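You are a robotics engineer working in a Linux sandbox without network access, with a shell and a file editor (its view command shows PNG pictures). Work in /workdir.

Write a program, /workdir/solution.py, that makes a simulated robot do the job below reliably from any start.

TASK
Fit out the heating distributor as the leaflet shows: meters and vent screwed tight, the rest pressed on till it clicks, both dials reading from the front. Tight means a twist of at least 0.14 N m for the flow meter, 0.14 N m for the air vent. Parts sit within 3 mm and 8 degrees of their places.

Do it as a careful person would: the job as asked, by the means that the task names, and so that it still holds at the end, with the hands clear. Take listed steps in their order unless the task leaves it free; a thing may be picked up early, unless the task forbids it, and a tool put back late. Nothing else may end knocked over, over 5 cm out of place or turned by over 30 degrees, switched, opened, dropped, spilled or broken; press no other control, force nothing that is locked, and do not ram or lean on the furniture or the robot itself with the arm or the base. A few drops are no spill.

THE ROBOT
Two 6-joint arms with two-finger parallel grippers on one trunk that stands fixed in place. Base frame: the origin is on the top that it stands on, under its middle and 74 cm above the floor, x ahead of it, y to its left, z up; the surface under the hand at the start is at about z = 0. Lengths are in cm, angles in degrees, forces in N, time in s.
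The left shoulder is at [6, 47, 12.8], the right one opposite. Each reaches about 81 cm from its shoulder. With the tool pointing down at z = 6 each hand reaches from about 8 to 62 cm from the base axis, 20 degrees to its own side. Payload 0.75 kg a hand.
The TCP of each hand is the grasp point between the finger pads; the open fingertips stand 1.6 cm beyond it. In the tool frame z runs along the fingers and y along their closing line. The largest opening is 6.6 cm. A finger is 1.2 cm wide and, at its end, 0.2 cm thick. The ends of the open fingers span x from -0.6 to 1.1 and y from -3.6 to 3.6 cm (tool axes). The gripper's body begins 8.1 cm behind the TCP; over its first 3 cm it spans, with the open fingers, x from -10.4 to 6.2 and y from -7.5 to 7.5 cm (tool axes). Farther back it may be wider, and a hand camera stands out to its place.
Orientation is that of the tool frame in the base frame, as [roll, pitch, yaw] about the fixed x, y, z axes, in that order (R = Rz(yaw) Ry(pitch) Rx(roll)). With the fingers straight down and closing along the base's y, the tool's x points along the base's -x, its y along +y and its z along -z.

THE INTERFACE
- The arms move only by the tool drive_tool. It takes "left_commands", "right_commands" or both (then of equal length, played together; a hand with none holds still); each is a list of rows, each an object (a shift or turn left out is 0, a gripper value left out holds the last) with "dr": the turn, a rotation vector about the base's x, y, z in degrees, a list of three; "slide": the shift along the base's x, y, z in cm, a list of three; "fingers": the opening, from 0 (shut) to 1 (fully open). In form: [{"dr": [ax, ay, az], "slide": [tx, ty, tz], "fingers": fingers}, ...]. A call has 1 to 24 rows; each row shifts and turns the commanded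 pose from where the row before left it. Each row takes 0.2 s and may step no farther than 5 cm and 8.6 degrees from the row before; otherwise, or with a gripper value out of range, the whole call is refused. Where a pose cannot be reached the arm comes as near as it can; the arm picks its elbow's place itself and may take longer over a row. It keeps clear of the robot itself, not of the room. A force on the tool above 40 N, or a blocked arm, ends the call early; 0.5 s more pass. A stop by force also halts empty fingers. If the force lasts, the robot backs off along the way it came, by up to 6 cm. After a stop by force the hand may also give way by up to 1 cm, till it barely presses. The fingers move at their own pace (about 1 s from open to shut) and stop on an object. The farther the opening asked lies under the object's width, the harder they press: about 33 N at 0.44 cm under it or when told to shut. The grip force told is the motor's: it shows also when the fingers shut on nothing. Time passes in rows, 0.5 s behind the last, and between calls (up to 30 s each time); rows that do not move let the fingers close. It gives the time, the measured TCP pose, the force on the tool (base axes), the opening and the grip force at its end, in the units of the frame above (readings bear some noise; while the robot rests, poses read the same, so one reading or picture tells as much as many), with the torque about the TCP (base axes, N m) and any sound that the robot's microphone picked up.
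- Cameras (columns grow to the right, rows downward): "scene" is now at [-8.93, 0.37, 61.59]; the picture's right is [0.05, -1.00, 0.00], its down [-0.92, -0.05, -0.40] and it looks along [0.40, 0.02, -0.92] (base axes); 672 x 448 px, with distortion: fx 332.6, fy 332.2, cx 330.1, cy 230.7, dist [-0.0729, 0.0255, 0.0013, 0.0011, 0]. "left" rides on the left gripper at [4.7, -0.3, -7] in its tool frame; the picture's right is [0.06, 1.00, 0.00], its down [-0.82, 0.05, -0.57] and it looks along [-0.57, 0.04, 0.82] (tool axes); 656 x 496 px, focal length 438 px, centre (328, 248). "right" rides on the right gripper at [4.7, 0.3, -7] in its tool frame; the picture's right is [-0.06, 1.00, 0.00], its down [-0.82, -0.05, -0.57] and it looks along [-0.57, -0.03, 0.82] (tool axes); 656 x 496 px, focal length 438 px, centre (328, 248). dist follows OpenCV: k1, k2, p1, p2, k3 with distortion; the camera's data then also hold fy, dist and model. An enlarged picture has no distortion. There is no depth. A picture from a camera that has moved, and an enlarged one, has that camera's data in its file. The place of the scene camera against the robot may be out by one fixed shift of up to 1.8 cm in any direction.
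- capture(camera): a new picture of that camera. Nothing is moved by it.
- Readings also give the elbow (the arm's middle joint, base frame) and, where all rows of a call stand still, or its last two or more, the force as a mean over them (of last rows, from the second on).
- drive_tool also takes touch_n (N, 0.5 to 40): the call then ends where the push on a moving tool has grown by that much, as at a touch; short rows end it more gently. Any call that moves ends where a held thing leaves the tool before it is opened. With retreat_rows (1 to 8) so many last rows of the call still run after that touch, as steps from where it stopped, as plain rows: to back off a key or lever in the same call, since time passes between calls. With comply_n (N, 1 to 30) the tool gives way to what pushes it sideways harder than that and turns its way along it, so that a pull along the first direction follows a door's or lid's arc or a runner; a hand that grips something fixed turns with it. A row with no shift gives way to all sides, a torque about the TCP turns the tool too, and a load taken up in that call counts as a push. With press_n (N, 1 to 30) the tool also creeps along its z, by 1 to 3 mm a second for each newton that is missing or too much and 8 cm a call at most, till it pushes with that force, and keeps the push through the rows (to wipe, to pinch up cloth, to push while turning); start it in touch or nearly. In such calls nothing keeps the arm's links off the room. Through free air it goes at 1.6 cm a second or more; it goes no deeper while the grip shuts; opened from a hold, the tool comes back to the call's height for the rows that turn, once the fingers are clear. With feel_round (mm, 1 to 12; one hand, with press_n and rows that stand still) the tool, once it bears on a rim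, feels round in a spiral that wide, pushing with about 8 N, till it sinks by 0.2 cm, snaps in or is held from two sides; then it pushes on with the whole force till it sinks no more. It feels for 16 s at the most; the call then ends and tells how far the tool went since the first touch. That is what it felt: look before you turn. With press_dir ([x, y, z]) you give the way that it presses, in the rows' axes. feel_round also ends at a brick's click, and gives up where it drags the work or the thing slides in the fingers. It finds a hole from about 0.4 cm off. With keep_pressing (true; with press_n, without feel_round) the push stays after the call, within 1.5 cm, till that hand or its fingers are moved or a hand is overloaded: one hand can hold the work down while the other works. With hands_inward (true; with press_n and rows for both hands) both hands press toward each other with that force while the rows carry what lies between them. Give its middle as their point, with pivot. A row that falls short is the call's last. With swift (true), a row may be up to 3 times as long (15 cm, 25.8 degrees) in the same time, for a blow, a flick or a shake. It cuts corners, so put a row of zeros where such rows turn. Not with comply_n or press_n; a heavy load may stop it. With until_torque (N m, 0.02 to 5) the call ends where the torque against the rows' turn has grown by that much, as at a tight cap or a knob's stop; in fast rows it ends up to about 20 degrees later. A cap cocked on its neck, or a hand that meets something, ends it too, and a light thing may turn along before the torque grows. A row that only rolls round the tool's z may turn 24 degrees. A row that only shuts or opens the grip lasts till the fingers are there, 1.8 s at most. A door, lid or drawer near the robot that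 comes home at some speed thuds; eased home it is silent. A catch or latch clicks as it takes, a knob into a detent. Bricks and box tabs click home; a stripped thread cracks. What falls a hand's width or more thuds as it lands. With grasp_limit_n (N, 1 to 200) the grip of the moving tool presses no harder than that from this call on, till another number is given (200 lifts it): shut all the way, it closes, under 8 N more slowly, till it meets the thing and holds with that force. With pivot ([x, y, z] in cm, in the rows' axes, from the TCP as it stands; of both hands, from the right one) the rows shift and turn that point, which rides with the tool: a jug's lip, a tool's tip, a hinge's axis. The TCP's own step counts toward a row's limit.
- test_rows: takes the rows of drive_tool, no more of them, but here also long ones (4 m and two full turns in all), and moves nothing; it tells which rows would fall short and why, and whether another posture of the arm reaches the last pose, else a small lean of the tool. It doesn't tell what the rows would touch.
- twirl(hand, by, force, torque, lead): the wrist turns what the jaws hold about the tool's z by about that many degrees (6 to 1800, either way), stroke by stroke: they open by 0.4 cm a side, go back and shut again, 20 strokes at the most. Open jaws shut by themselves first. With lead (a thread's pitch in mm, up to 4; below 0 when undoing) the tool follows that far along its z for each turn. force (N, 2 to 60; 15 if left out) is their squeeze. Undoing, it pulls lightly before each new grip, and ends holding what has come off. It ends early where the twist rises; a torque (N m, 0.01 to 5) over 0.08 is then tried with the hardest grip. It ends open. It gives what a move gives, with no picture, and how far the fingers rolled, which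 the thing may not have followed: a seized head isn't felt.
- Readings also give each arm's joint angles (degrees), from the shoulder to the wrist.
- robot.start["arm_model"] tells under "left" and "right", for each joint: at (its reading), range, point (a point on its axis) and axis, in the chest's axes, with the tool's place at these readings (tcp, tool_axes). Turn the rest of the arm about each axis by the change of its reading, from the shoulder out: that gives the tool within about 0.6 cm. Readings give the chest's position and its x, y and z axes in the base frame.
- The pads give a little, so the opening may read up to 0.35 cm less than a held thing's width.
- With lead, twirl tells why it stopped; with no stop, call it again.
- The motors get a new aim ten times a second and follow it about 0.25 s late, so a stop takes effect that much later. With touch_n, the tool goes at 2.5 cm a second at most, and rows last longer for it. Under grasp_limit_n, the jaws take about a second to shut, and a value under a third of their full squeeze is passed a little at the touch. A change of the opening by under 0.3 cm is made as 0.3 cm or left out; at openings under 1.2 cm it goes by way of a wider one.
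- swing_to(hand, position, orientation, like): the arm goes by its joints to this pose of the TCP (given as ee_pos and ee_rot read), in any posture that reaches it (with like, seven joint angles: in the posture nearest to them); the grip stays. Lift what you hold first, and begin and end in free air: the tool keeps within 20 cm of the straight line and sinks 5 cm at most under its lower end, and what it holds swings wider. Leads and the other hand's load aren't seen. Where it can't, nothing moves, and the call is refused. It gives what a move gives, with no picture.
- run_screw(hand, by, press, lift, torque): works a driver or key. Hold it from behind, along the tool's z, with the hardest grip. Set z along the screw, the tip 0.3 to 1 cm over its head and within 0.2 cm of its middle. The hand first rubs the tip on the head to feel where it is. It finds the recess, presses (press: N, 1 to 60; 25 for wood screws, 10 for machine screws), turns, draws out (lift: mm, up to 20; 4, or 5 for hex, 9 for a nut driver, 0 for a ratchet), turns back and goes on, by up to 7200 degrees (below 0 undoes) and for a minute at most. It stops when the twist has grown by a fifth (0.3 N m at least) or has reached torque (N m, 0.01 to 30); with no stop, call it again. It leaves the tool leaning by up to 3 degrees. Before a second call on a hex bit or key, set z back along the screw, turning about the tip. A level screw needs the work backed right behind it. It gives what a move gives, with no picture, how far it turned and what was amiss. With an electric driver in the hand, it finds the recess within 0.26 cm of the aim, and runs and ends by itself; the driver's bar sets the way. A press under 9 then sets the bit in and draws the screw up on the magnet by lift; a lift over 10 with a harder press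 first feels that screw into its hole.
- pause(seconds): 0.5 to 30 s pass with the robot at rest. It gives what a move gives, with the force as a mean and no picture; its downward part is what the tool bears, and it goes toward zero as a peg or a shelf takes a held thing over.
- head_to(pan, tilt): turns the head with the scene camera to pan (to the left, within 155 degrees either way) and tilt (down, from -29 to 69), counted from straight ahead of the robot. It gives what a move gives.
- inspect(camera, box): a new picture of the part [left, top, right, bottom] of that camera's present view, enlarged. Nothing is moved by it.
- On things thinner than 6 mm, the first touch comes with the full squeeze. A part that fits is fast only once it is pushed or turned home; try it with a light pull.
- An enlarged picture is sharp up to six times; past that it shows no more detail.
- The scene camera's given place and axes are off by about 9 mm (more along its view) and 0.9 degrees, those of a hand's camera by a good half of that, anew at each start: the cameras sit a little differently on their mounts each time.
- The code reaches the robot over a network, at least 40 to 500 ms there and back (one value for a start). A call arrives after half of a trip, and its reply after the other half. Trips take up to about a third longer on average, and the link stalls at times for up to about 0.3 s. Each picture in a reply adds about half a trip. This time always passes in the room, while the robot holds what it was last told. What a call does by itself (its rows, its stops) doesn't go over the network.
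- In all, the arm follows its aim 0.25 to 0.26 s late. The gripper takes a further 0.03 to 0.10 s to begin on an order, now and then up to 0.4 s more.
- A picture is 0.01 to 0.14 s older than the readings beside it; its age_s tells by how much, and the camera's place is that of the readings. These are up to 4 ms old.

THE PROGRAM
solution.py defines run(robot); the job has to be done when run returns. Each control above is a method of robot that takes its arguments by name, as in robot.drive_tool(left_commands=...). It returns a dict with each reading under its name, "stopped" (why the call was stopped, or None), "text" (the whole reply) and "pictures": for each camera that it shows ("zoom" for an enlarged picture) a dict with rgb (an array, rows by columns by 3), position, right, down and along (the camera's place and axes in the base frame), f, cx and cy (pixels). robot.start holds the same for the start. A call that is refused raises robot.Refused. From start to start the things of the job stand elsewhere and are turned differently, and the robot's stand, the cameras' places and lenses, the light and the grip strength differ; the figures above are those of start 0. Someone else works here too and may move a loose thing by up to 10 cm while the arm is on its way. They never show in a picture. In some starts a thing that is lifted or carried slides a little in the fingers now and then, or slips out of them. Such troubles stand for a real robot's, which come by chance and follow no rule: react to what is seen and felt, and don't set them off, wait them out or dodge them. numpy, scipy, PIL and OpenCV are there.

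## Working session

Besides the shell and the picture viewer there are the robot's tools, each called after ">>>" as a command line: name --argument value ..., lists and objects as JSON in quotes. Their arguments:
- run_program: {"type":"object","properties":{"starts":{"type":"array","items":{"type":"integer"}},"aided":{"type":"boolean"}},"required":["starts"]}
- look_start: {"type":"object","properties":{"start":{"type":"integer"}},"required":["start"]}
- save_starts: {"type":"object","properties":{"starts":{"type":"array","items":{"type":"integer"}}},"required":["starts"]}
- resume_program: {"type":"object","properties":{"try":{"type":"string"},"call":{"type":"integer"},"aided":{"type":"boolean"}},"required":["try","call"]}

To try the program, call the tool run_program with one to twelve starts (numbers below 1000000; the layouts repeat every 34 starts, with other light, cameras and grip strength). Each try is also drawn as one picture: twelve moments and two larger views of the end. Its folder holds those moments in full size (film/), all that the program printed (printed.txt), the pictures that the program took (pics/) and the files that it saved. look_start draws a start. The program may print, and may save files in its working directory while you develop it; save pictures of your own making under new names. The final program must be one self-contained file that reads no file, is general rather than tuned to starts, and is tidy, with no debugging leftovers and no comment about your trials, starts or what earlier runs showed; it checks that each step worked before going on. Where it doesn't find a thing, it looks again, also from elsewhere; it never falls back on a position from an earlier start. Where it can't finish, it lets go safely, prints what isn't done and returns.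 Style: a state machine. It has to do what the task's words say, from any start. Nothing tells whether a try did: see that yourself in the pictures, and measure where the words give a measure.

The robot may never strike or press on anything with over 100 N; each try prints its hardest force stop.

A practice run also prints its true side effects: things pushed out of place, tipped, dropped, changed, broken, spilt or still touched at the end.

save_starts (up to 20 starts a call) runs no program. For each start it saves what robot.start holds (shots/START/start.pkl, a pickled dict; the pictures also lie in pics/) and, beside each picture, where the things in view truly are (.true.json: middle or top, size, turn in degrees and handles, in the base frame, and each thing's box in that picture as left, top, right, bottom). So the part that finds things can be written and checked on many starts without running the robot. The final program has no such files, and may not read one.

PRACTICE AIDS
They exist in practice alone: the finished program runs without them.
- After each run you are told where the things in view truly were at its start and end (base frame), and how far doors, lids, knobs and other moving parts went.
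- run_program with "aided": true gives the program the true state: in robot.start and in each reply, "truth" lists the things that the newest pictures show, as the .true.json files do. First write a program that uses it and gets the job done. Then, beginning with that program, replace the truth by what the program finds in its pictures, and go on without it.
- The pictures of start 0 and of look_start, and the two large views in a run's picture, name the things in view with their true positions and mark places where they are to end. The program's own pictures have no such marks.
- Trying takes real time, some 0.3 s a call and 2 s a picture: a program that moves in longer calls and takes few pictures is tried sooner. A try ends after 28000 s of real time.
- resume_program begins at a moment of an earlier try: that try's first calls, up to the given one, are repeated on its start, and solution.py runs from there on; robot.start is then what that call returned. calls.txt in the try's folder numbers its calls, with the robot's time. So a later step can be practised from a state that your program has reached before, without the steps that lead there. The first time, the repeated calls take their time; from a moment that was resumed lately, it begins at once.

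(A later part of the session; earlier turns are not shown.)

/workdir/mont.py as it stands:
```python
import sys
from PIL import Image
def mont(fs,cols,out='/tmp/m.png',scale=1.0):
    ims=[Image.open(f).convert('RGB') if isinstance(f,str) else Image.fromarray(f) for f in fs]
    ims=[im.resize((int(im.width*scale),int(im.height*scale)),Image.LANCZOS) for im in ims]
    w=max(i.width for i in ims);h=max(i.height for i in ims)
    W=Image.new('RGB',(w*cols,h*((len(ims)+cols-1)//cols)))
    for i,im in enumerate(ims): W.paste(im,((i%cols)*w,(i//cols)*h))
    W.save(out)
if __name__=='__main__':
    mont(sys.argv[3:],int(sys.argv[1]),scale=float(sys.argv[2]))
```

View /tmp/m.png

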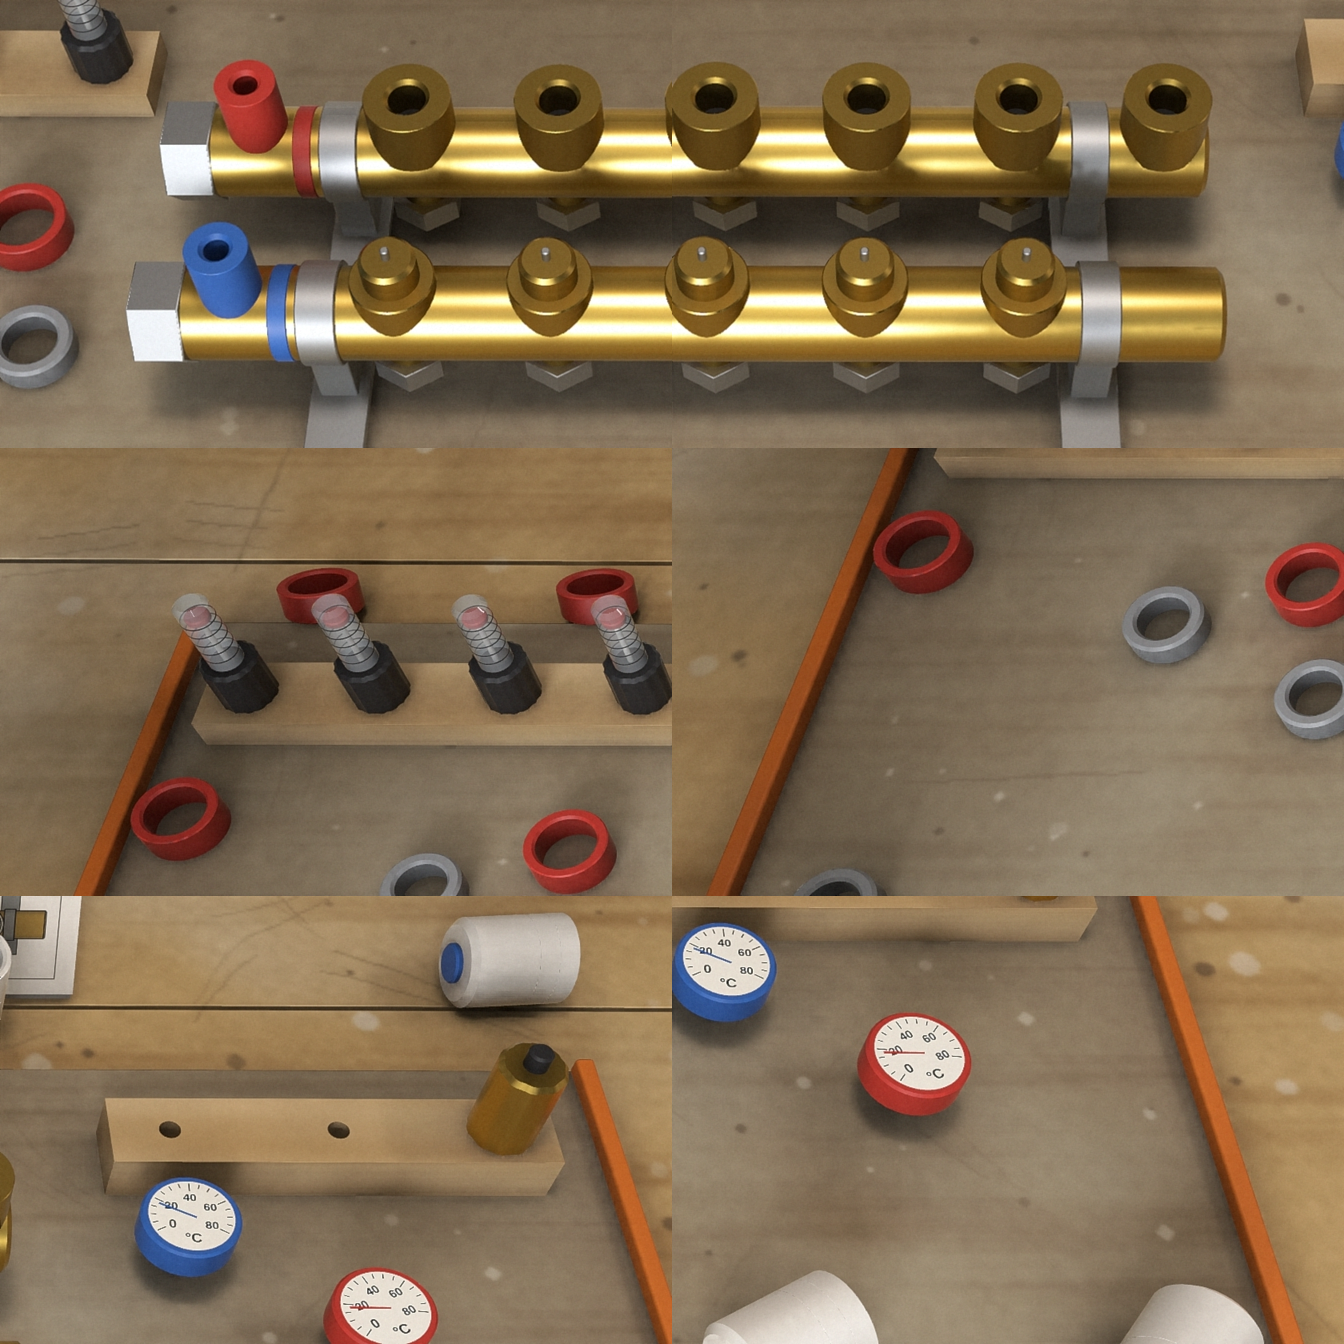

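```bash
cd /workdir
cat > solution.py <<'E'
import numpy as np, json, pickle, time
from scipy.spatial.transform import Rotation as Ro
LOG=open('log.txt','w')
def log(*a): print(*a,file=LOG,flush=True)
def pose(r,h): return np.array(r[h+'_ee_pos']),Ro.from_euler('xyz',r[h+'_ee_rot'],degrees=True)
def run(robot):
    r=robot.start
    t0=time.time()
    def drive(rows,**k):
        t=time.time()
        r=robot.drive_tool(left_commands=rows,**k)
        log(round(time.time()-t,2),r['time_s'],r['left_ee_pos'],r['left_ee_rot'],r['left_force'],r['left_width'],r['stopped'],list(r['pictures']))
        return r
    r=drive([{'slide':[0,0,0]}])
    log(r['text'])
    r=drive([{'slide':[0,-3,0]}]*10)
    r=drive([{'slide':[0,0,0]}])
    r=drive([{'slide':[0,0,0]}]*10)
    for i in range(5): r=drive([{'slide':[0.1,0,0]}])
    for i in range(5): r=drive([{'slide':[0,0.1,0]}])
    for i in range(5): r=drive([{'slide':[0,0,0.1]}])
    for i in range(5): r=drive([{'slide':[0,0,-0.1]}])
    for i in range(3): r=drive([{'dr':[0.5,0,0]}])
    for i in range(3): r=drive([{'dr':[-0.5,0,0]}])
    t=time.time(); r=robot.head_to(pan=0,tilt=35); log('head',time.time()-t)
    def shot():
        t=time.time()
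        r=robot.inspect(camera='scene',box=[140,60,530,320]); log('zoom',time.time()-t)
    r=drive([{'slide':[0,0,1]}]*3)
    shot()
    r=drive([{'dr':[0,0,7.5]}]*12); shot()
    r=drive([{'dr':[0,0,-7.5]}]*12)
    r=drive([{'dr':[0,0,-7.5]}]*12); shot()
    r=drive([{'dr':[0,0,7.5]}]*12)
    r=drive([{'dr':[0,-7.5,0],'slide':[0.5,0,0]}]*12); shot()
    t=time.time(); r=robot.capture(camera='left'); log('cap',time.time()-t)
    r=drive([{'fingers':0.0}])
    t=time.time(); r=robot.capture(camera='left'); log('cap',time.time()-t)
    r=robot.test_rows(left_commands=[{'slide':[0,-50,0]},{'slide':[10,0,0]}]); log(r['text'],list(r))
    log(time.time()-t0)
E
```

```text
(no output)
```

>>> run_program --starts '[0]'

```text
start 0: the program ran to its end; ended at 48 s after 45 calls; force stops 0; side effects: none; picture: runs/005_start0/film.png
truly, at the start (base frame, cm): heating distributor middle [30.1, 6.0, 5.5], turned -91.0 degrees; flow meter middle [41.0, 43.7, 4.8], turned -91.0 degrees; flow meter middle [41.0, 38.1, 4.8], turned -91.0 degrees; flow meter middle [40.9, 32.5, 4.8], turned -91.0 degrees; flow meter middle [41.8, 23.5, 2.4], turned -156.0 degrees; air vent middle [40.2, -32.0, 5.2], turned -91.0 degrees; lock collar middle [34.2, 28.8, 1.9], turned -91.0 degrees; lock collar middle [34.4, 37.7, 1.9], turned -168.0 degrees; lock collar middle [48.7, 33.0, 0.7], turned -121.0 degrees; lock collar middle [26.7, 37.5, 1.9], turned 94.0 degrees; adaptor ring middle [46.0, 40.2, 1.8], turned -30.0 degrees; adaptor ring middle [28.6, 45.9, 1.8], turned -29.0 degrees; adaptor ring middle [22.8, 45.6, 1.8], turned 105.0 degrees; adaptor ring middle [21.8, 29.4, 1.8], turned -26.0 degrees; actuator head middle [42.0, -1.6, 3.2], turned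 43.0 degrees; actuator head middle [31.1, -26.1, 3.2], turned -117.0 degrees
truly, at the end (base frame, cm): heating distributor middle [30.1, 6.0, 5.5], turned -91.0 degrees; flow meter middle [41.0, 43.7, 4.8], turned -91.0 degrees; flow meter middle [41.0, 38.1, 4.8], turned -91.0 degrees; flow meter middle [40.9, 32.5, 4.8], turned -91.0 degrees; flow meter middle [41.8, 23.5, 2.4], turned -156.0 degrees; air vent middle [40.2, -32.0, 5.2], turned -91.0 degrees; lock collar middle [48.7, 33.0, 0.7], turned -121.0 degrees; adaptor ring middle [46.0, 40.2, 1.8], turned -30.0 degrees; adaptor ring middle [22.8, 45.6, 1.8], turned 105.0 degrees; adaptor ring middle [21.8, 29.4, 1.8], turned -26.0 degrees; actuator head middle [42.0, -1.6, 3.2], turned 43.0 degrees; actuator head middle [31.1, -26.1, 3.2], turned -117.0 degrees; actuator head middle [20.7, -21.3, 3.2], turned 99.0 degrees; red thermometer middle [32.3, -36.3, 2.9], turned -6.0 degrees; blue thermometer middle [42.4, -25.4, 3.1], turned 167.0 degrees; distributor board middle [31.1, 5.3, 1.7], turned -91.0 degrees
```

```bash
cd /workdir; d=$(ls -d runs/*|tail -1); ls $d; cat $d/log.txt | grep -v '^right\|^chest'; python3 mont.py 2 1 $d/pics/*zoom.png
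```

```text
calls.txt
film
film.png
log.txt
pics
printed.txt
solution.py
0.57 0.8 [26.99, 31.95, 34.65] [179.8, -0.4, 179.9] [0.4, -1.4, 3.1] 6.6 None []
time_s: 0.8
left_ee_pos: [26.99, 31.95, 34.65]
left_ee_rot: [179.8, -0.4, 179.9]
left_force: [0.4, -1.4, 3.1]
left_mean force: [1.16, -1.69, 2.35]
left_torque: [0.09, 0.03, 0.06]
left_width: 6.6
left_gripper_force: 0.0
left_joint angles: [35.6, -14.6, 0.0, 82.5, 0.1, 112.6, 35.5]
left_elbow: [4.5, 47.98, 43.3]
left joints allow a turn about the tool's z of: [210.0, -140.0]
head pan, tilt: [3.0, 66.7]
1.26 3.0 [26.94, 9.56, 34.43] [179.6, -0.4, 179.8] [-10.3, 20.7, -19.0] 6.6 None []
0.43 3.8 [26.95, 9.54, 34.45] [179.7, -0.3, 179.8] [-9.7, 19.9, -18.8] 6.6 None []
1.37 6.4 [26.94, 9.52, 34.47] [179.7, -0.3, 179.8] [-7.6, 15.7, -13.0] 6.6 None []
0.83 7.2 [26.94, 9.52, 34.47] [179.7, -0.3, 179.8] [-7.4, 10.8, -9.8] 6.6 None []
0.61 8.0 [26.97, 9.47, 34.43] [179.7, -0.3, 179.8] [-11.2, 18.1, -16.8] 6.6 None []
0.45 8.8 [27.08, 9.45, 34.36] [179.6, -0.4, 179.9] [-12.9, 20.3, -18.9] 6.6 None []
0.52 9.6 [27.09, 9.44, 34.37] [179.7, -0.3, 179.9] [-12.1, 18.4, -17.5] 6.6 None []
0.51 10.4 [27.24, 9.47, 34.39] [179.7, -0.3, 179.9] [-11.1, 18.5, -16.9] 6.6 None []
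0.46 11.2 [27.28, 9.46, 34.31] [179.6, -0.3, 179.9] [-10.0, 16.3, -14.7] 6.6 None []
0.48 11.9 [27.35, 9.46, 34.24] [179.5, -0.4, 179.9] [5.3, -9.9, 11.8] 6.6 None []
0.82 12.8 [27.4, 9.42, 33.92] [179.1, -0.6, 179.9] [7.6, -12.8, 13.3] 6.6 None []
0.55 13.5 [27.52, 9.42, 33.71] [178.9, -0.8, 179.9] [8.4, -15.2, 15.8] 6.6 None []
0.47 14.3 [27.63, 9.4, 33.17] [178.2, -1.2, 179.9] [13.0, -23.1, 17.9] 6.6 None []
0.47 15.1 [27.6, 9.45, 33.23] [178.2, -1.2, 179.9] [-3.9, 5.3, -11.6] 6.6 None []
0.48 15.9 [27.6, 9.46, 33.26] [178.2, -1.2, 179.9] [-2.8, 5.0, -10.2] 6.6 None []
0.37 16.7 [27.52, 9.57, 33.74] [178.6, -0.9, 179.9] [-6.9, 9.9, -14.6] 6.6 None []
0.61 17.9 [27.57, 9.6, 33.76] [178.7, -0.8, 179.9] [-3.8, 5.9, -9.7] 6.6 None []
0.94 18.7 [27.6, 9.55, 33.79] [178.9, -0.7, 179.9] [9.5, -17.7, 15.7] 6.6 None []
0.54 19.5 [27.6, 9.55, 33.78] [178.9, -0.7, 179.9] [9.4, -17.7, 14.2] 6.6 None []
0.49 20.3 [27.67, 9.47, 33.47] [178.6, -0.8, 179.9] [12.8, -22.6, 17.4] 6.6 None []
0.46 21.1 [27.67, 9.47, 33.47] [178.6, -0.8, 179.9] [11.2, -18.5, 14.5] 6.6 None []
0.51 22.0 [27.68, 9.39, 33.21] [178.4, -0.9, 179.9] [4.9, -9.3, 2.5] 6.6 None []
0.42 22.8 [27.69, 9.38, 33.06] [178.2, -1.0, 179.9] [13.9, -24.1, 19.0] 6.6 None []
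0.47 23.6 [27.65, 9.5, 33.13] [178.1, -1.1, 179.9] [-4.1, 6.4, -12.2] 6.6 None []
0.88 24.4 [27.61, 9.69, 33.46] [177.9, -0.6, -179.9] [0.6, 0.0, -2.8] 6.6 None []
0.39 25.2 [27.66, 9.66, 33.17] [177.5, -0.7, -179.9] [-1.9, 4.5, -7.9] 6.6 None []
0.45 26.1 [27.59, 9.7, 33.34] [177.6, -0.6, -179.9] [-4.4, 10.3, -13.8] 6.6 None []
0.41 27.0 [27.52, 9.63, 33.6] [178.3, -0.7, 179.9] [-0.1, -2.1, -0.7] 6.6 None []
0.39 27.8 [27.64, 9.49, 33.39] [178.5, -0.7, 179.9] [11.7, -21.4, 17.2] 6.6 None []
head 0.7554404735565186
1.38 30.4 [27.49, 9.69, 33.99] [178.9, -0.5, 179.9] [-4.9, 7.4, -10.7] 6.6 None []
zoom 0.8707492351531982
1.7 33.5 [27.57, 9.81, 33.88] [179.8, 1.7, -90.5] [-6.4, 10.2, -12.8] 6.6 None []
zoom 0.7963180541992188
1.69 36.6 [27.49, 9.8, 34.24] [179.2, -0.5, -179.9] [5.4, -11.2, 9.7] 6.6 None []
2.11 39.8 [27.5, 9.75, 33.84] [-178.6, -1.0, 90.1] [0.8, -2.5, -1.7] 6.6 None []
zoom 0.7851059436798096
1.6 43.1 [27.67, 9.71, 33.94] [179.1, -0.7, 179.7] [3.8, -4.4, 2.2] 6.6 None []
1.94 46.0 [33.24, 9.96, 34.73] [158.6, 89.1, 157.8] [1.7, -5.1, 5.1] 6.6 None []
zoom 0.7691621780395508
cap 0.858628511428833
0.72 47.9 [33.26, 10.03, 34.76] [133.3, 89.5, 132.6] [0.1, -3.4, 3.1] 0.0 None []
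cap 0.6175072193145752
left hand would fall short: row 1, 2 (row 1: the arm is stretched; short by 30.8 cm and 0.0 degrees; no clear posture reaches the last pose from here) ['stopped', 'text', 'left hand would fall short', 'pictures']
34.44033336639404
```

View /tmp/m.png

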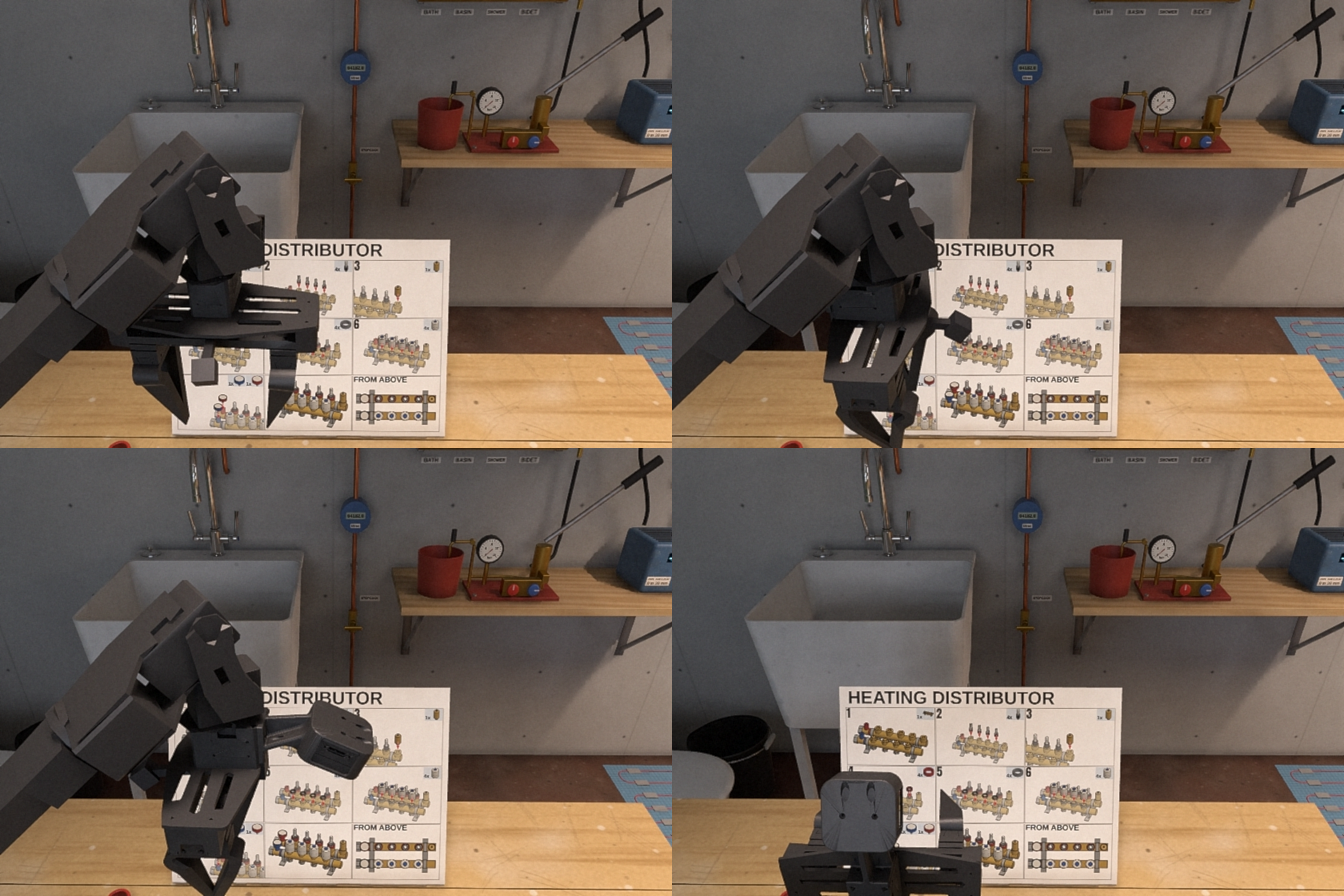

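```bash
cd /workdir; cat > solution.py <<'E'
import numpy as np, json, pickle, time
from scipy.spatial.transform import Rotation as Ro
LOG=open('log.txt','w')
def log(*a): print(*a,file=LOG,flush=True)
def run(robot):
    r=robot.start
    t0=time.time(); log('T0',t0)
    last=[np.array(r['left_ee_pos'])]; cmd=np.array(r['left_ee_pos'])
    def drive(rows,**k):
        r=robot.drive_tool(left_commands=rows,**k)
        for w in rows: cmd[:]+=w.get('slide',0)
        log(r['time_s'],rows[0].get('slide'),np.round(np.array(r['left_ee_pos'])-cmd,2),r['left_ee_rot'],r['left_force'],r['stopped'])
        return r
    d=(np.array([30,10,17])-cmd)/10
    r=drive([{'slide':[0,0,float(d[2])]}]*5+[{'slide':[float(d[0]),float(d[1]),float(d[2]/2)]}]*10)
    r=drive([{'slide':[0,0,0]}]*5)
    for ax in range(3):
        for s in (1,1,1,-1,-1,-1):
            v=[0,0,0]; v[ax]=0.1*s
            r=drive([{'slide':v}])
    for ax in range(3):
        for s in (1,-1):
            v=[0,0,0]; v[ax]=1.0*s
            r=drive([{'slide':v}]*2)
    for i in range(3): robot.capture(camera='left')
    log('T1',time.time())
E
```

```text
(no output)
```

>>> run_program --starts '[0,1,2,3]'

```text
start 0: the program ran to its end; ended at 26 s after 29 calls; force stops 0; side effects: none; picture: runs/006_start0/film.png
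truly, at the start (base frame, cm): heating distributor middle [30.1, 6.0, 5.5], turned -91.0 degrees; flow meter middle [41.0, 43.7, 4.8], turned -91.0 degrees; flow meter middle [41.0, 38.1, 4.8], turned -91.0 degrees; flow meter middle [40.9, 32.5, 4.8], turned -91.0 degrees; flow meter middle [41.8, 23.5, 2.4], turned -156.0 degrees; air vent middle [40.2, -32.0, 5.2], turned -91.0 degrees; lock collar middle [34.2, 28.8, 1.9], turned -91.0 degrees; lock collar middle [34.4, 37.7, 1.9], turned -168.0 degrees; lock collar middle [48.7, 33.0, 0.7], turned -121.0 degrees; lock collar middle [26.7, 37.5, 1.9], turned 94.0 degrees; adaptor ring middle [46.0, 40.2, 1.8], turned -30.0 degrees; adaptor ring middle [28.6, 45.9, 1.8], turned -29.0 degrees; adaptor ring middle [22.8, 45.6, 1.8], turned 105.0 degrees; adaptor ring middle [21.8, 29.4, 1.8], turned -26.0 degrees; actuator head middle [42.0, -1.6, 3.2], turned 43.0 degrees; actuator head middle [31.1, -26.1, 3.2], turned -117.0 degrees
truly, at the end (base frame, cm): heating distributor middle [30.1, 6.0, 5.5], turned -91.0 degrees; flow meter middle [41.0, 43.7, 4.8], turned -91.0 degrees; flow meter middle [41.0, 38.1, 4.8], turned -91.0 degrees; flow meter middle [40.9, 32.5, 4.8], turned -91.0 degrees; flow meter middle [41.8, 23.5, 2.4], turned -156.0 degrees; air vent middle [40.2, -32.0, 5.2], turned -91.0 degrees; lock collar middle [34.2, 28.8, 1.9], turned -91.0 degrees; lock collar middle [34.4, 37.7, 1.9], turned -168.0 degrees; lock collar middle [48.7, 33.0, 0.7], turned -121.0 degrees; lock collar middle [26.7, 37.5, 1.9], turned 94.0 degrees; adaptor ring middle [46.0, 40.2, 1.8], turned -30.0 degrees; adaptor ring middle [28.6, 45.9, 1.8], turned -29.0 degrees; adaptor ring middle [22.8, 45.6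, 1.8], turned 105.0 degrees; adaptor ring middle [21.8, 29.4, 1.8], turned -26.0 degrees; actuator head middle [42.0, -1.6, 3.2], turned 43.0 degrees; actuator head middle [31.1, -26.1, 3.2], turned -117.0 degrees

start 1: the program ran to its end; ended at 34 s after 29 calls; force stops 0; side effects: none; picture: runs/006_start1/film.png
truly, at the start (base frame, cm): heating distributor middle [31.5, 5.6, 5.5], turned -90.0 degrees; flow meter middle [42.0, 43.5, 4.8], turned -90.0 degrees; flow meter middle [42.0, 37.9, 4.8], turned -90.0 degrees; flow meter middle [42.0, 32.3, 4.8], turned -90.0 degrees; flow meter middle [42.0, 26.7, 4.8], turned -90.0 degrees; air vent middle [42.0, -32.2, 5.2], turned -90.0 degrees; lock collar middle [34.3, 28.6, 1.9], turned -94.0 degrees; lock collar middle [48.8, 42.9, 1.2], turned -47.0 degrees; lock collar middle [48.8, 30.4, 1.2], turned -18.0 degrees; lock collar middle [35.9, 44.9, 1.9], turned 69.0 degrees; adaptor ring middle [32.4, 34.1, 1.8], turned 13.0 degrees; adaptor ring middle [28.9, 27.3, 1.8], turned 3.0 degrees; adaptor ring middle [12.7, 35.2, 0.6], turned 75.0 degrees; adaptor ring middle [19.7, 43.1, 1.8], turned -130.0 degrees; actuator head middle [50.3, -10.4, 2.6], turned 30.0 degrees; actuator head middle [53.1, -35.4, 2.0], turned 4.0 degrees
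truly, at the end (base frame, cm): heating distributor middle [31.5, 5.6, 5.5], turned -90.0 degrees; flow meter middle [42.0, 43.5, 4.8], turned -90.0 degrees; flow meter middle [42.0, 37.9, 4.8], turned -90.0 degrees; flow meter middle [42.0, 32.3, 4.8], turned -90.0 degrees; flow meter middle [42.0, 26.7, 4.8], turned -90.0 degrees; air vent middle [42.0, -32.2, 5.2], turned -90.0 degrees; lock collar middle [34.3, 28.6, 1.9], turned -94.0 degrees; lock collar middle [48.8, 42.9, 1.2], turned -47.0 degrees; lock collar middle [48.8, 30.4, 1.2], turned -18.0 degrees; lock collar middle [35.9, 44.9, 1.9], turned 69.0 degrees; adaptor ring middle [32.4, 34.1, 1.8], turned 13.0 degrees; adaptor ring middle [28.9, 27.3, 1.8], turned 3.0 degrees; adaptor ring middle [12.7, 35.2, 0.6], turned 75.0 degrees; adaptor ring middle [19.7, 43.1, 1.8], turned -130.0 degrees; actuator head middle [50.3, -10.4, 2.6], turned 30.0 degrees; actuator head middle [53.1, -35.4, 2.0], turned 4.0 degrees

start 2: the program ran to its end; ended at 25 s after 29 calls; force stops 0; side effects: none; picture: runs/006_start2/film.png
truly, at the start (base frame, cm): heating distributor middle [31.5, -4.4, 5.5], turned -90.0 degrees; flow meter middle [42.2, 40.0, 1.2], turned 115.0 degrees; flow meter middle [42.0, 27.9, 4.8], turned -90.0 degrees; flow meter middle [42.0, 22.3, 4.8], turned -90.0 degrees; flow meter middle [42.1, 12.1, 2.4], turned -74.0 degrees; air vent middle [42.0, -42.2, 5.2], turned -90.0 degrees; lock collar middle [35.3, 18.5, 1.9], turned -90.0 degrees; lock collar middle [47.9, 30.7, 1.6], turned -119.0 degrees; lock collar middle [35.3, 34.6, 1.9], turned 57.0 degrees; lock collar middle [28.7, 18.5, 1.9], turned -90.0 degrees; adaptor ring middle [49.3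, 21.4, 0.6], turned -162.0 degrees; adaptor ring middle [34.1, 28.0, 1.8], turned 167.0 degrees; adaptor ring middle [16.7, 24.4, 1.3], turned -88.0 degrees; adaptor ring middle [21.6, 34.8, 1.8], turned -13.0 degrees; actuator head middle [43.0, -8.0, 3.2], turned 27.0 degrees; actuator head middle [33.7, -42.0, 3.2], turned 21.0 degrees
truly, at the end (base frame, cm): heating distributor middle [31.5, -4.4, 5.5], turned -90.0 degrees; flow meter middle [42.2, 40.0, 1.2], turned 115.0 degrees; flow meter middle [42.0, 27.9, 4.8], turned -90.0 degrees; flow meter middle [42.0, 22.3, 4.8], turned -90.0 degrees; flow meter middle [42.1, 12.1, 2.4], turned -74.0 degrees; air vent middle [42.0, -42.2, 5.2], turned -90.0 degrees; lock collar middle [35.3, 18.5, 1.9], turned -90.0 degrees; lock collar middle [47.9, 30.7, 1.6], turned -119.0 degrees; lock collar middle [35.3, 34.6, 1.9], turned 57.0 degrees; lock collar middle [28.7, 18.5, 1.9], turned -90.0 degrees; adaptor ring middle [49.3, 21.4, 0.6], turned -162.0 degrees; adaptor ring middle [34.1, 28.0, 1.8], turned 167.0 degrees; adaptor ring middle [16.7, 24.4, 1.3], turned -88.0 degrees; adaptor ring middle [21.6, 34.8, 1.8], turned -13.0 degrees; actuator head middle [43.0, -8.0, 3.2], turned 27.0 degrees; actuator head middle [33.7, -42.0, 3.2], turned 21.0 degrees

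start 3: the program ran to its end; ended at 32 s after 29 calls; force stops 0; side effects: none; picture: runs/006_start3/film.png
truly, at the start (base frame, cm): heating distributor middle [31.5, -5.4, 5.5], turned -90.0 degrees; flow meter middle [41.9, 32.5, 4.8], turned -90.0 degrees; flow meter middle [41.9, 26.9, 4.8], turned -90.0 degrees; flow meter middle [41.9, 21.3, 4.8], turned -90.0 degrees; flow meter middle [41.9, 15.7, 4.8], turned -90.0 degrees; air vent middle [42.0, -43.2, 5.2], turned -90.0 degrees; lock collar middle [27.3, 23.0, 1.9], turned -62.0 degrees; lock collar middle [47.9, 30.2, 1.5], turned -179.0 degrees; lock collar middle [47.0, 17.6, 1.9], turned -68.0 degrees; lock collar middle [37.1, 32.0, 1.9], turned 30.0 degrees; adaptor ring middle [34.0, 26.1, 1.8], turned 27.0 degrees; adaptor ring middle [27.6, 30.1, 1.8], turned 5.0 degrees; adaptor ring middle [18.3, 19.2, 1.8], turned -173.0 degrees; adaptor ring middle [18.8, 33.2, 1.8], turned 96.0 degrees; actuator head middle [46.1, -16.2, 3.2], turned -76.0 degrees; actuator head middle [30.8, -42.7, 3.2], turned 99.0 degrees
truly, at the end (base frame, cm): heating distributor middle [31.5, -5.4, 5.5], turned -90.0 degrees; flow meter middle [41.9, 32.5, 4.8], turned -90.0 degrees; flow meter middle [41.9, 26.9, 4.8], turned -90.0 degrees; flow meter middle [41.9, 21.3, 4.8], turned -90.0 degrees; flow meter middle [41.9, 15.7, 4.8], turned -90.0 degrees; air vent middle [42.0, -43.2, 5.2], turned -90.0 degrees; lock collar middle [27.3, 23.0, 1.9], turned -62.0 degrees; lock collar middle [47.9, 30.2, 1.5], turned -179.0 degrees; lock collar middle [47.0, 17.6, 1.9], turned -68.0 degrees; lock collar middle [37.1, 32.0, 1.9], turned 30.0 degrees; adaptor ring middle [34.0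, 26.1, 1.8], turned 27.0 degrees; adaptor ring middle [27.6, 30.1, 1.8], turned 5.0 degrees; adaptor ring middle [18.3, 19.2, 1.8], turned -173.0 degrees; adaptor ring middle [18.8, 33.2, 1.8], turned 96.0 degrees; actuator head middle [46.1, -16.2, 3.2], turned -76.0 degrees; actuator head middle [30.8, -42.7, 3.2], turned 99.0 degrees
```

```bash
cd /workdir; grep -h '^T' $(ls -d runs/*|tail -4|sed 's,$,/log.txt,'); d=$(ls -d runs/*|tail -1); cat $d/log.txt
```

```text
T0 1798141848.4434166
T1 1798141870.242174
T0 1798141852.3157282
T1 1798141879.5667732
T0 1798141852.7075255
T1 1798141874.378151
T0 1798141856.0807936
T1 1798141881.6554873
T0 1798141856.0807936
3.7 [0, 0, -0.923] [-0.15  0.41  0.14] [179.6, -0.2, 179.9] [-6.7, 12.7, -3.1] None
5.5 [0, 0, 0] [-0.13  0.34  0.17] [179.6, -0.2, 179.9] [-5.9, 10.8, -2.9] None
6.5 [0.1, 0, 0] [-0.22  0.32  0.14] [179.6, -0.2, 179.9] [-7.1, 11.3, -3.9] None
7.5 [0.1, 0, 0] [-0.24  0.19  0.14] [179.7, -0.1, 179.9] [-7.5, 11.4, -3.1] None
8.4 [0.1, 0, 0] [-0.32  0.18  0.13] [179.7, -0.1, 179.9] [-6.6, 10.2, -2.6] None
9.5 [-0.1, 0, 0] [-0.21  0.17  0.14] [179.7, -0.1, 179.9] [-6.2, 10.0, -2.7] None
10.4 [-0.1, 0, 0] [-0.1   0.16  0.14] [179.7, -0.1, 179.9] [-2.5, 4.0, -0.1] None
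11.5 [-0.1, 0, 0] [-0.04  0.14  0.11] [179.7, -0.1, 179.9] [-2.2, 4.8, -1.9] None
12.4 [0, 0.1, 0] [-0.04  0.04  0.11] [179.7, -0.1, 179.9] [2.2, -4.3, 3.9] None
13.5 [0, 0.1, 0] [-0.1   0.   -0.02] [179.6, -0.2, 179.9] [3.3, -7.4, 4.2] None
14.5 [0, 0.1, 0] [-0.09 -0.1  -0.11] [179.5, -0.2, 179.9] [3.6, -7.3, 4.9] None
15.5 [0, -0.1, 0] [-0.09  0.01 -0.12] [179.5, -0.2, 179.9] [0.7, -1.5, 0.6] None
16.4 [0, -0.1, 0] [-0.09  0.11 -0.12] [179.5, -0.2, 179.9] [-2.0, 2.6, -1.4] None
17.4 [0, -0.1, 0] [-0.08  0.21 -0.12] [179.5, -0.2, 179.9] [-5.0, 8.8, -2.7] None
18.4 [0, 0, 0.1] [-0.07  0.22 -0.13] [179.6, -0.2, 179.9] [-6.0, 9.8, -4.5] None
19.4 [0, 0, 0.1] [-0.06  0.2  -0.16] [179.6, -0.2, 179.9] [-6.2, 10.9, -5.4] None
20.4 [0, 0, 0.1] [-0.06  0.18 -0.15] [179.5, -0.2, 179.9] [-6.6, 9.8, -6.1] None
21.4 [0, 0, -0.1] [-0.05  0.17 -0.04] [179.6, -0.2, 179.9] [-4.7, 7.2, -1.9] None
22.4 [0, 0, -0.1] [-0.05  0.16  0.07] [179.6, -0.2, 179.9] [-3.1, 6.4, -2.9] None
23.4 [0, 0, -0.1] [-0.01  0.09  0.16] [179.8, -0.1, 179.9] [1.9, -3.2, 4.4] None
24.6 [1.0, 0, 0] [-0.26  0.13  0.09] [179.8, 0.0, -180.0] [-9.5, 12.1, -5.1] None
25.8 [-1.0, 0, 0] [ 0.12 -0.01 -1.05] [178.4, -0.9, 179.9] [10.5, -13.7, 2.8] None
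27.0 [0, 1.0, 0] [-0.05 -0.16 -0.95] [178.5, -0.9, -180.0] [8.0, -14.5, 2.0] None
28.2 [0, -1.0, 0] [-0.1   0.26  0.16] [179.9, 0.0, 179.9] [-7.4, 12.5, -5.2] None
29.4 [0, 0, 1.0] [-0.08  0.17 -0.08] [179.7, -0.1, 179.9] [-7.1, 11.5, -4.7] None
30.6 [0, 0, -1.0] [-0.05  0.09  0.46] [180.0, 0.1, 179.9] [1.6, -1.5, 5.2] None
T1 1798141881.6554873
```

View /workdir/runs/003_start4/pics/000_scene.png

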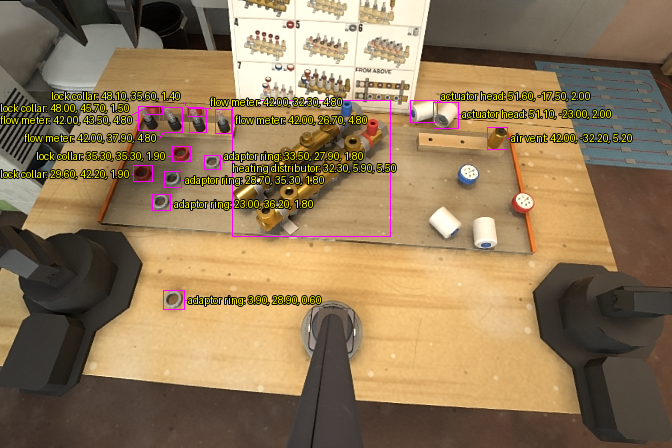

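```bash
cd /workdir; mkdir -p dev
cat > dev/base.py <<'E'
import numpy as np, json, pickle, time
from scipy.spatial.transform import Rotation as Ro
np.set_printoptions(precision=2,suppress=True,linewidth=160)
LOG=open('log.txt','w')
def log(*a): print(*a,file=LOG,flush=True)
def rot(v): return Ro.from_rotvec(np.asarray(v,float),degrees=True).as_matrix()
def rotvec(R): return Ro.from_matrix(R).as_rotvec(degrees=True)
def rx(a): return rot([a,0,0])
def ry(a): return rot([0,a,0])
def rz(a): return rot([0,0,a])
DOWN=np.diag([-1.,1,-1])
SH={'left':np.array([6,47,12.8]),'right':np.array([6,-47,12.8])}
L1,L2,L3,OFF=30.585,30.0,19.97,11.227
TOOL=np.array([[0,0,1.],[0,1,0],[-1,0,0]])
def fk(h,q):
    R=rz(q[0]); p=SH[h]+R@ry(q[1]+OFF)@[0,0,L1]
    R=R@ry(q[1]+q[2]-90); p=p+R@[L2,0,0]
    R=R@rx(q[3])@ry(q[4])@rx(q[5])
    return p+R@[L3,0,0],R@TOOL
def ik(h,p,R):
    w=p-L3*R[:,2]-SH[h]; d=np.linalg.norm(w)
    q0=np.degrees(np.arctan2(w[1],w[0]))
    c=(L1**2+d*d-L2**2)/(2*L1*d); e=(L1**2+L2**2-d*d)/(2*L1*L2)
    if abs(c)>1 or abs(e)>1: return None
    up=np.degrees(np.arctan2(np.hypot(w[0],w[1]),w[2])-np.arccos(c))
    q1=up-OFF; q2=180-np.degrees(np.arccos(e))+OFF
    M=(rz(q0)@ry(q1+q2-90)).T@R@TOOL.T
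    q4=np.degrees(np.arccos(np.clip(M[0,0],-1,1)))
    return np.array([q0,q1,q2,np.degrees(np.arctan2(M[1,0],-M[2,0])),q4,np.degrees(np.arctan2(M[0,1],M[0,2]))])
def tool(yaw,lean=0): return rz(yaw)@ry(-lean)@DOWN
class Arm:
    def __init__(s,robot,h):
        s.robot=robot; s.h=h; s.take(robot.start); s.cp,s.cR=s.p.copy(),s.R.copy(); s.hist=[]
    def take(s,r):
        s.r=r; s.p=np.array(r[s.h+'_ee_pos'],float); s.R=Ro.from_euler('xyz',r[s.h+'_ee_rot'],degrees=True).as_matrix()
        s.F=np.array(r[s.h+'_force']); s.w=r[s.h+'_width']; s.q=r[s.h+'_joint angles']
    def rows(s,rows,**k):
        for i in range(0,len(rows),24):
            r=s.robot.drive_tool(**{s.h+'_commands':rows[i:i+24]},**k); s.take(r)
            for w in rows[i:i+24]:
                s.cp=s.cp+w.get('slide',[0,0,0]); s.cR=rot(w.get('dr',[0,0,0]))@s.cR
            s.hist.append(dict(cp=s.cp.copy(),cR=s.cR.copy(),p=s.p,R=s.R,F=s.F,q=s.q,t=r['time_s']))
            if r['stopped']:
                log('STOP',r['stopped']); s.cp,s.cR=s.p.copy(),s.R.copy(); break
        return r
    def go(s,p,R=None,fingers=None,step=4.0,**k):
        R=s.cR if R is None else R
        d=np.array(p,float)-s.cp; v=rotvec(R@s.cR.T)
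        n=int(max(1,np.ceil(np.linalg.norm(d)/step),np.ceil(np.linalg.norm(v)/8.4)))
        row={'slide':(d/n).tolist(),'dr':(v/n).tolist()}
        if fingers is not None: row['fingers']=fingers
        return s.rows([row]*n,**k)
    def look(s,cam=None,box=None):
        cam=cam or s.h
        r=s.robot.capture(camera=cam) if box is None else s.robot.inspect(camera=cam,box=box)
        pic=dict(list(r['pictures'].values())[0]); pic.update(tp=s.p,tR=s.R,q=s.q,hand=s.h,cam=cam,w=s.w,cp=s.cp,cR=s.cR,truth=r.get('truth'))
        return pic
E
cat > dev/collect1.py <<'E'
def run(robot):
    rng=np.random.default_rng(1)
    D=[t for t in robot.start['truth'] if t['name'].startswith('heat')][0]
    c=np.array(D['centre']); Rd=rz(D['yaw'])
    pics=[]; hist={}
    robot.head_to(pan=0,tilt=58)
    for h,sg in (('left',1),('right',-1)):
        a=Arm(robot,h)
        a.go([30,sg*32,26],tool(-sg*30))
        for k in range(26):
            while True:
                tgt=c+Rd@[rng.uniform(-14,14),rng.uniform(-3,3),3]
                rad=np.degrees(np.arctan2(*(tgt-SH[h])[1::-1]))
                R=rz(rad+rng.uniform(-20,20))@ry(-rng.uniform(-10,35)*(k%2))@rz(rng.uniform(-100,100) if k%4<3 else rng.uniform(-160,160))@DOWN
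                p=tgt-R@[-0.57,0,0.82]*rng.uniform(6,16)
                q=ik(h,p,R)
                if q is None or q[2]<30 or abs(q[5])>160 or q[4]>120 or p[2]<14 or p[0]>38 or (p+R@[-10.4,0,-8])[0]>46 or (p+R@[-10.4,0,-8])[2]<13 or (p+R@[6,0,-7])[2]<13: continue
                q0=ik(h,a.cp,a.cR)
                if abs(q[5]-q0[5])<150: break
            a.go(p,R,fingers=[1,0.5,0.0,0.7][k%4])
            a.rows([{}]*2)
            pics.append(a.look())
            log(h,p,a.p-p,q,a.q)
        hist[h]=a.hist
        a.go([30,sg*30,24],tool(rad)); a.go([28,sg*40,26],tool(0),fingers=1)
    pics.append(a.look('scene'))
    p=pics[-1]; d=c-p['position']; u=p['cx']+p['f']*(d@p['right'])/(d@p['along']); v=p['cy']+p['f']*(d@p['down'])/(d@p['along'])
    pics.append(a.look('scene',[int(u-105),int(v-70),int(u+105),int(v+70)]))
    pickle.dump(dict(pics=pics,hist=hist,D=D),open('data.pkl','wb'))
E
cat dev/base.py dev/collect1.py > solution.py; cd dev; python3 -c "
from base import *
q=[-35.57,-14.57,82.5,-0.1,112.59,-35.49]
p,R=fk('left',q);print(p,R,ik('left',p,R))
q=[0.02,-19.18,90.7,0.1,108.94,0.06]
p,R=fk('right',q);print(p,R,ik('right',p,R))"
```

```text
[27.   31.94 34.64] [[-1.    0.   -0.01]
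 [ 0.    1.    0.  ]
 [ 0.01  0.   -1.  ]] [-35.57 -14.57  82.5   -0.1  112.59 -35.49]
[ 30.06 -46.96  32.63] [[-1.    0.   -0.01]
 [ 0.    1.    0.  ]
 [ 0.01  0.   -1.  ]] [  0.02 -19.18  90.7    0.1  108.94   0.06]
```

>>> run_program --starts '[0,2,3]' --aided true

```text
start 0: the program ran to its end; ended at 178 s after 165 calls; force stops 0; side effects: none; picture: runs/007_start0/film.png
truly, at the start (base frame, cm): heating distributor middle [30.1, 6.0, 5.5], turned -91.0 degrees; flow meter middle [41.0, 43.7, 4.8], turned -91.0 degrees; flow meter middle [41.0, 38.1, 4.8], turned -91.0 degrees; flow meter middle [40.9, 32.5, 4.8], turned -91.0 degrees; flow meter middle [41.8, 23.5, 2.4], turned -156.0 degrees; air vent middle [40.2, -32.0, 5.2], turned -91.0 degrees; lock collar middle [34.2, 28.8, 1.9], turned -91.0 degrees; lock collar middle [34.4, 37.7, 1.9], turned -168.0 degrees; lock collar middle [48.7, 33.0, 0.7], turned -121.0 degrees; lock collar middle [26.7, 37.5, 1.9], turned 94.0 degrees; adaptor ring middle [46.0, 40.2, 1.8], turned -30.0 degrees; adaptor ring middle [28.6, 45.9, 1.8], turned -29.0 degrees; adaptor ring middle [22.8, 45.6, 1.8], turned 105.0 degrees; adaptor ring middle [21.8, 29.4, 1.8], turned -26.0 degrees; actuator head middle [42.0, -1.6, 3.2], turned 43.0 degrees; actuator head middle [31.1, -26.1, 3.2], turned -117.0 degrees
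truly, at the end (base frame, cm): heating distributor middle [30.1, 6.0, 5.5], turned -91.0 degrees; flow meter middle [41.0, 43.7, 4.8], turned -91.0 degrees; flow meter middle [41.0, 38.1, 4.8], turned -91.0 degrees; flow meter middle [40.9, 32.5, 4.8], turned -91.0 degrees; flow meter middle [41.8, 23.5, 2.4], turned -156.0 degrees; air vent middle [40.2, -32.0, 5.2], turned -91.0 degrees; lock collar middle [34.2, 28.8, 1.9], turned -91.0 degrees; lock collar middle [34.4, 37.7, 1.9], turned -168.0 degrees; lock collar middle [48.7, 33.0, 0.7], turned -121.0 degrees; lock collar middle [26.7, 37.5, 1.9], turned 94.0 degrees; adaptor ring middle [46.0, 40.2, 1.8], turned -30.0 degrees; adaptor ring middle [28.6, 45.9, 1.8], turned -29.0 degrees; adaptor ring middle [22.8, 45.6, 1.8], turned 105.0 degrees; adaptor ring middle [21.8, 29.4, 1.8], turned -26.0 degrees; actuator head middle [42.0, -1.6, 3.2], turned 43.0 degrees; actuator head middle [31.1, -26.1, 3.2], turned -117.0 degrees

start 2: the program ran to its end; ended at 183 s after 165 calls; force stops 0; side effects: none; picture: runs/007_start2/film.png
truly, at the start (base frame, cm): heating distributor middle [31.5, -4.4, 5.5], turned -90.0 degrees; flow meter middle [42.2, 40.0, 1.2], turned 115.0 degrees; flow meter middle [42.0, 27.9, 4.8], turned -90.0 degrees; flow meter middle [42.0, 22.3, 4.8], turned -90.0 degrees; flow meter middle [42.1, 12.1, 2.4], turned -74.0 degrees; air vent middle [42.0, -42.2, 5.2], turned -90.0 degrees; lock collar middle [35.3, 18.5, 1.9], turned -90.0 degrees; lock collar middle [47.9, 30.7, 1.6], turned -119.0 degrees; lock collar middle [35.3, 34.6, 1.9], turned 57.0 degrees; lock collar middle [28.7, 18.5, 1.9], turned -90.0 degrees; adaptor ring middle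 [49.3, 21.4, 0.6], turned -162.0 degrees; adaptor ring middle [34.1, 28.0, 1.8], turned 167.0 degrees; adaptor ring middle [16.7, 24.4, 1.3], turned -88.0 degrees; adaptor ring middle [21.6, 34.8, 1.8], turned -13.0 degrees; actuator head middle [43.0, -8.0, 3.2], turned 27.0 degrees; actuator head middle [33.7, -42.0, 3.2], turned 21.0 degrees
truly, at the end (base frame, cm): heating distributor middle [31.5, -4.4, 5.5], turned -90.0 degrees; flow meter middle [42.2, 40.0, 1.2], turned 115.0 degrees; flow meter middle [42.0, 27.9, 4.8], turned -90.0 degrees; flow meter middle [42.0, 22.3, 4.8], turned -90.0 degrees; flow meter middle [42.1, 12.1, 2.4], turned -74.0 degrees; air vent middle [42.0, -42.2, 5.2], turned -90.0 degrees; lock collar middle [35.3, 18.5, 1.9], turned -90.0 degrees; lock collar middle [47.9, 30.7, 1.6], turned -119.0 degrees; lock collar middle [35.3, 34.6, 1.9], turned 57.0 degrees; lock collar middle [28.7, 18.5, 1.9], turned -90.0 degrees; adaptor ring middle [49.3, 21.4, 0.6], turned -162.0 degrees; adaptor ring middle [34.1, 28.0, 1.8], turned 167.0 degrees; adaptor ring middle [16.7, 24.4, 1.3], turned -88.0 degrees; adaptor ring middle [21.6, 34.8, 1.8], turned -13.0 degrees; actuator head middle [43.0, -8.0, 3.2], turned 27.0 degrees; actuator head middle [33.7, -42.0, 3.2], turned 21.0 degrees

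start 3: the program ran to its end; ended at 231 s after 165 calls; force stops 0; side effects: none; picture: runs/007_start3/film.png
truly, at the start (base frame, cm): heating distributor middle [31.5, -5.4, 5.5], turned -90.0 degrees; flow meter middle [41.9, 32.5, 4.8], turned -90.0 degrees; flow meter middle [41.9, 26.9, 4.8], turned -90.0 degrees; flow meter middle [41.9, 21.3, 4.8], turned -90.0 degrees; flow meter middle [41.9, 15.7, 4.8], turned -90.0 degrees; air vent middle [42.0, -43.2, 5.2], turned -90.0 degrees; lock collar middle [27.3, 23.0, 1.9], turned -62.0 degrees; lock collar middle [47.9, 30.2, 1.5], turned -179.0 degrees; lock collar middle [47.0, 17.6, 1.9], turned -68.0 degrees; lock collar middle [37.1, 32.0, 1.9], turned 30.0 degrees; adaptor ring middle [34.0, 26.1, 1.8], turned 27.0 degrees; adaptor ring middle [27.6, 30.1, 1.8], turned 5.0 degrees; adaptor ring middle [18.3, 19.2, 1.8], turned -173.0 degrees; adaptor ring middle [18.8, 33.2, 1.8], turned 96.0 degrees; actuator head middle [46.1, -16.2, 3.2], turned -76.0 degrees; actuator head middle [30.8, -42.7, 3.2], turned 99.0 degrees
truly, at the end (base frame, cm): heating distributor middle [31.5, -5.4, 5.5], turned -90.0 degrees; flow meter middle [41.9, 32.5, 4.8], turned -90.0 degrees; flow meter middle [41.9, 26.9, 4.8], turned -90.0 degrees; flow meter middle [41.9, 21.3, 4.8], turned -90.0 degrees; flow meter middle [41.9, 15.7, 4.8], turned -90.0 degrees; air vent middle [42.0, -43.2, 5.2], turned -90.0 degrees; lock collar middle [27.3, 23.0, 1.9], turned -62.0 degrees; lock collar middle [47.9, 30.2, 1.5], turned -179.0 degrees; lock collar middle [47.0, 17.6, 1.9], turned -68.0 degrees; lock collar middle [37.1, 32.0, 1.9], turned 30.0 degrees; adaptor ring middle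 [34.0, 26.1, 1.8], turned 27.0 degrees; adaptor ring middle [27.6, 30.1, 1.8], turned 5.0 degrees; adaptor ring middle [18.3, 19.2, 1.8], turned -173.0 degrees; adaptor ring middle [18.8, 33.2, 1.8], turned 96.0 degrees; actuator head middle [46.1, -16.2, 3.2], turned -76.0 degrees; actuator head middle [30.8, -42.7, 3.2], turned 99.0 degrees
```

```bash
cd /workdir; df -h . | tail -1; du -sh runs; grep STOP runs/007*/log.txt; python3 mont.py 3 0.75 $(ls runs/007_start2/pics/*left.png | sed -n 2,10p)
```

```text
/dev/vda        252G  1.7G   80G   3% /
291M	runs
```

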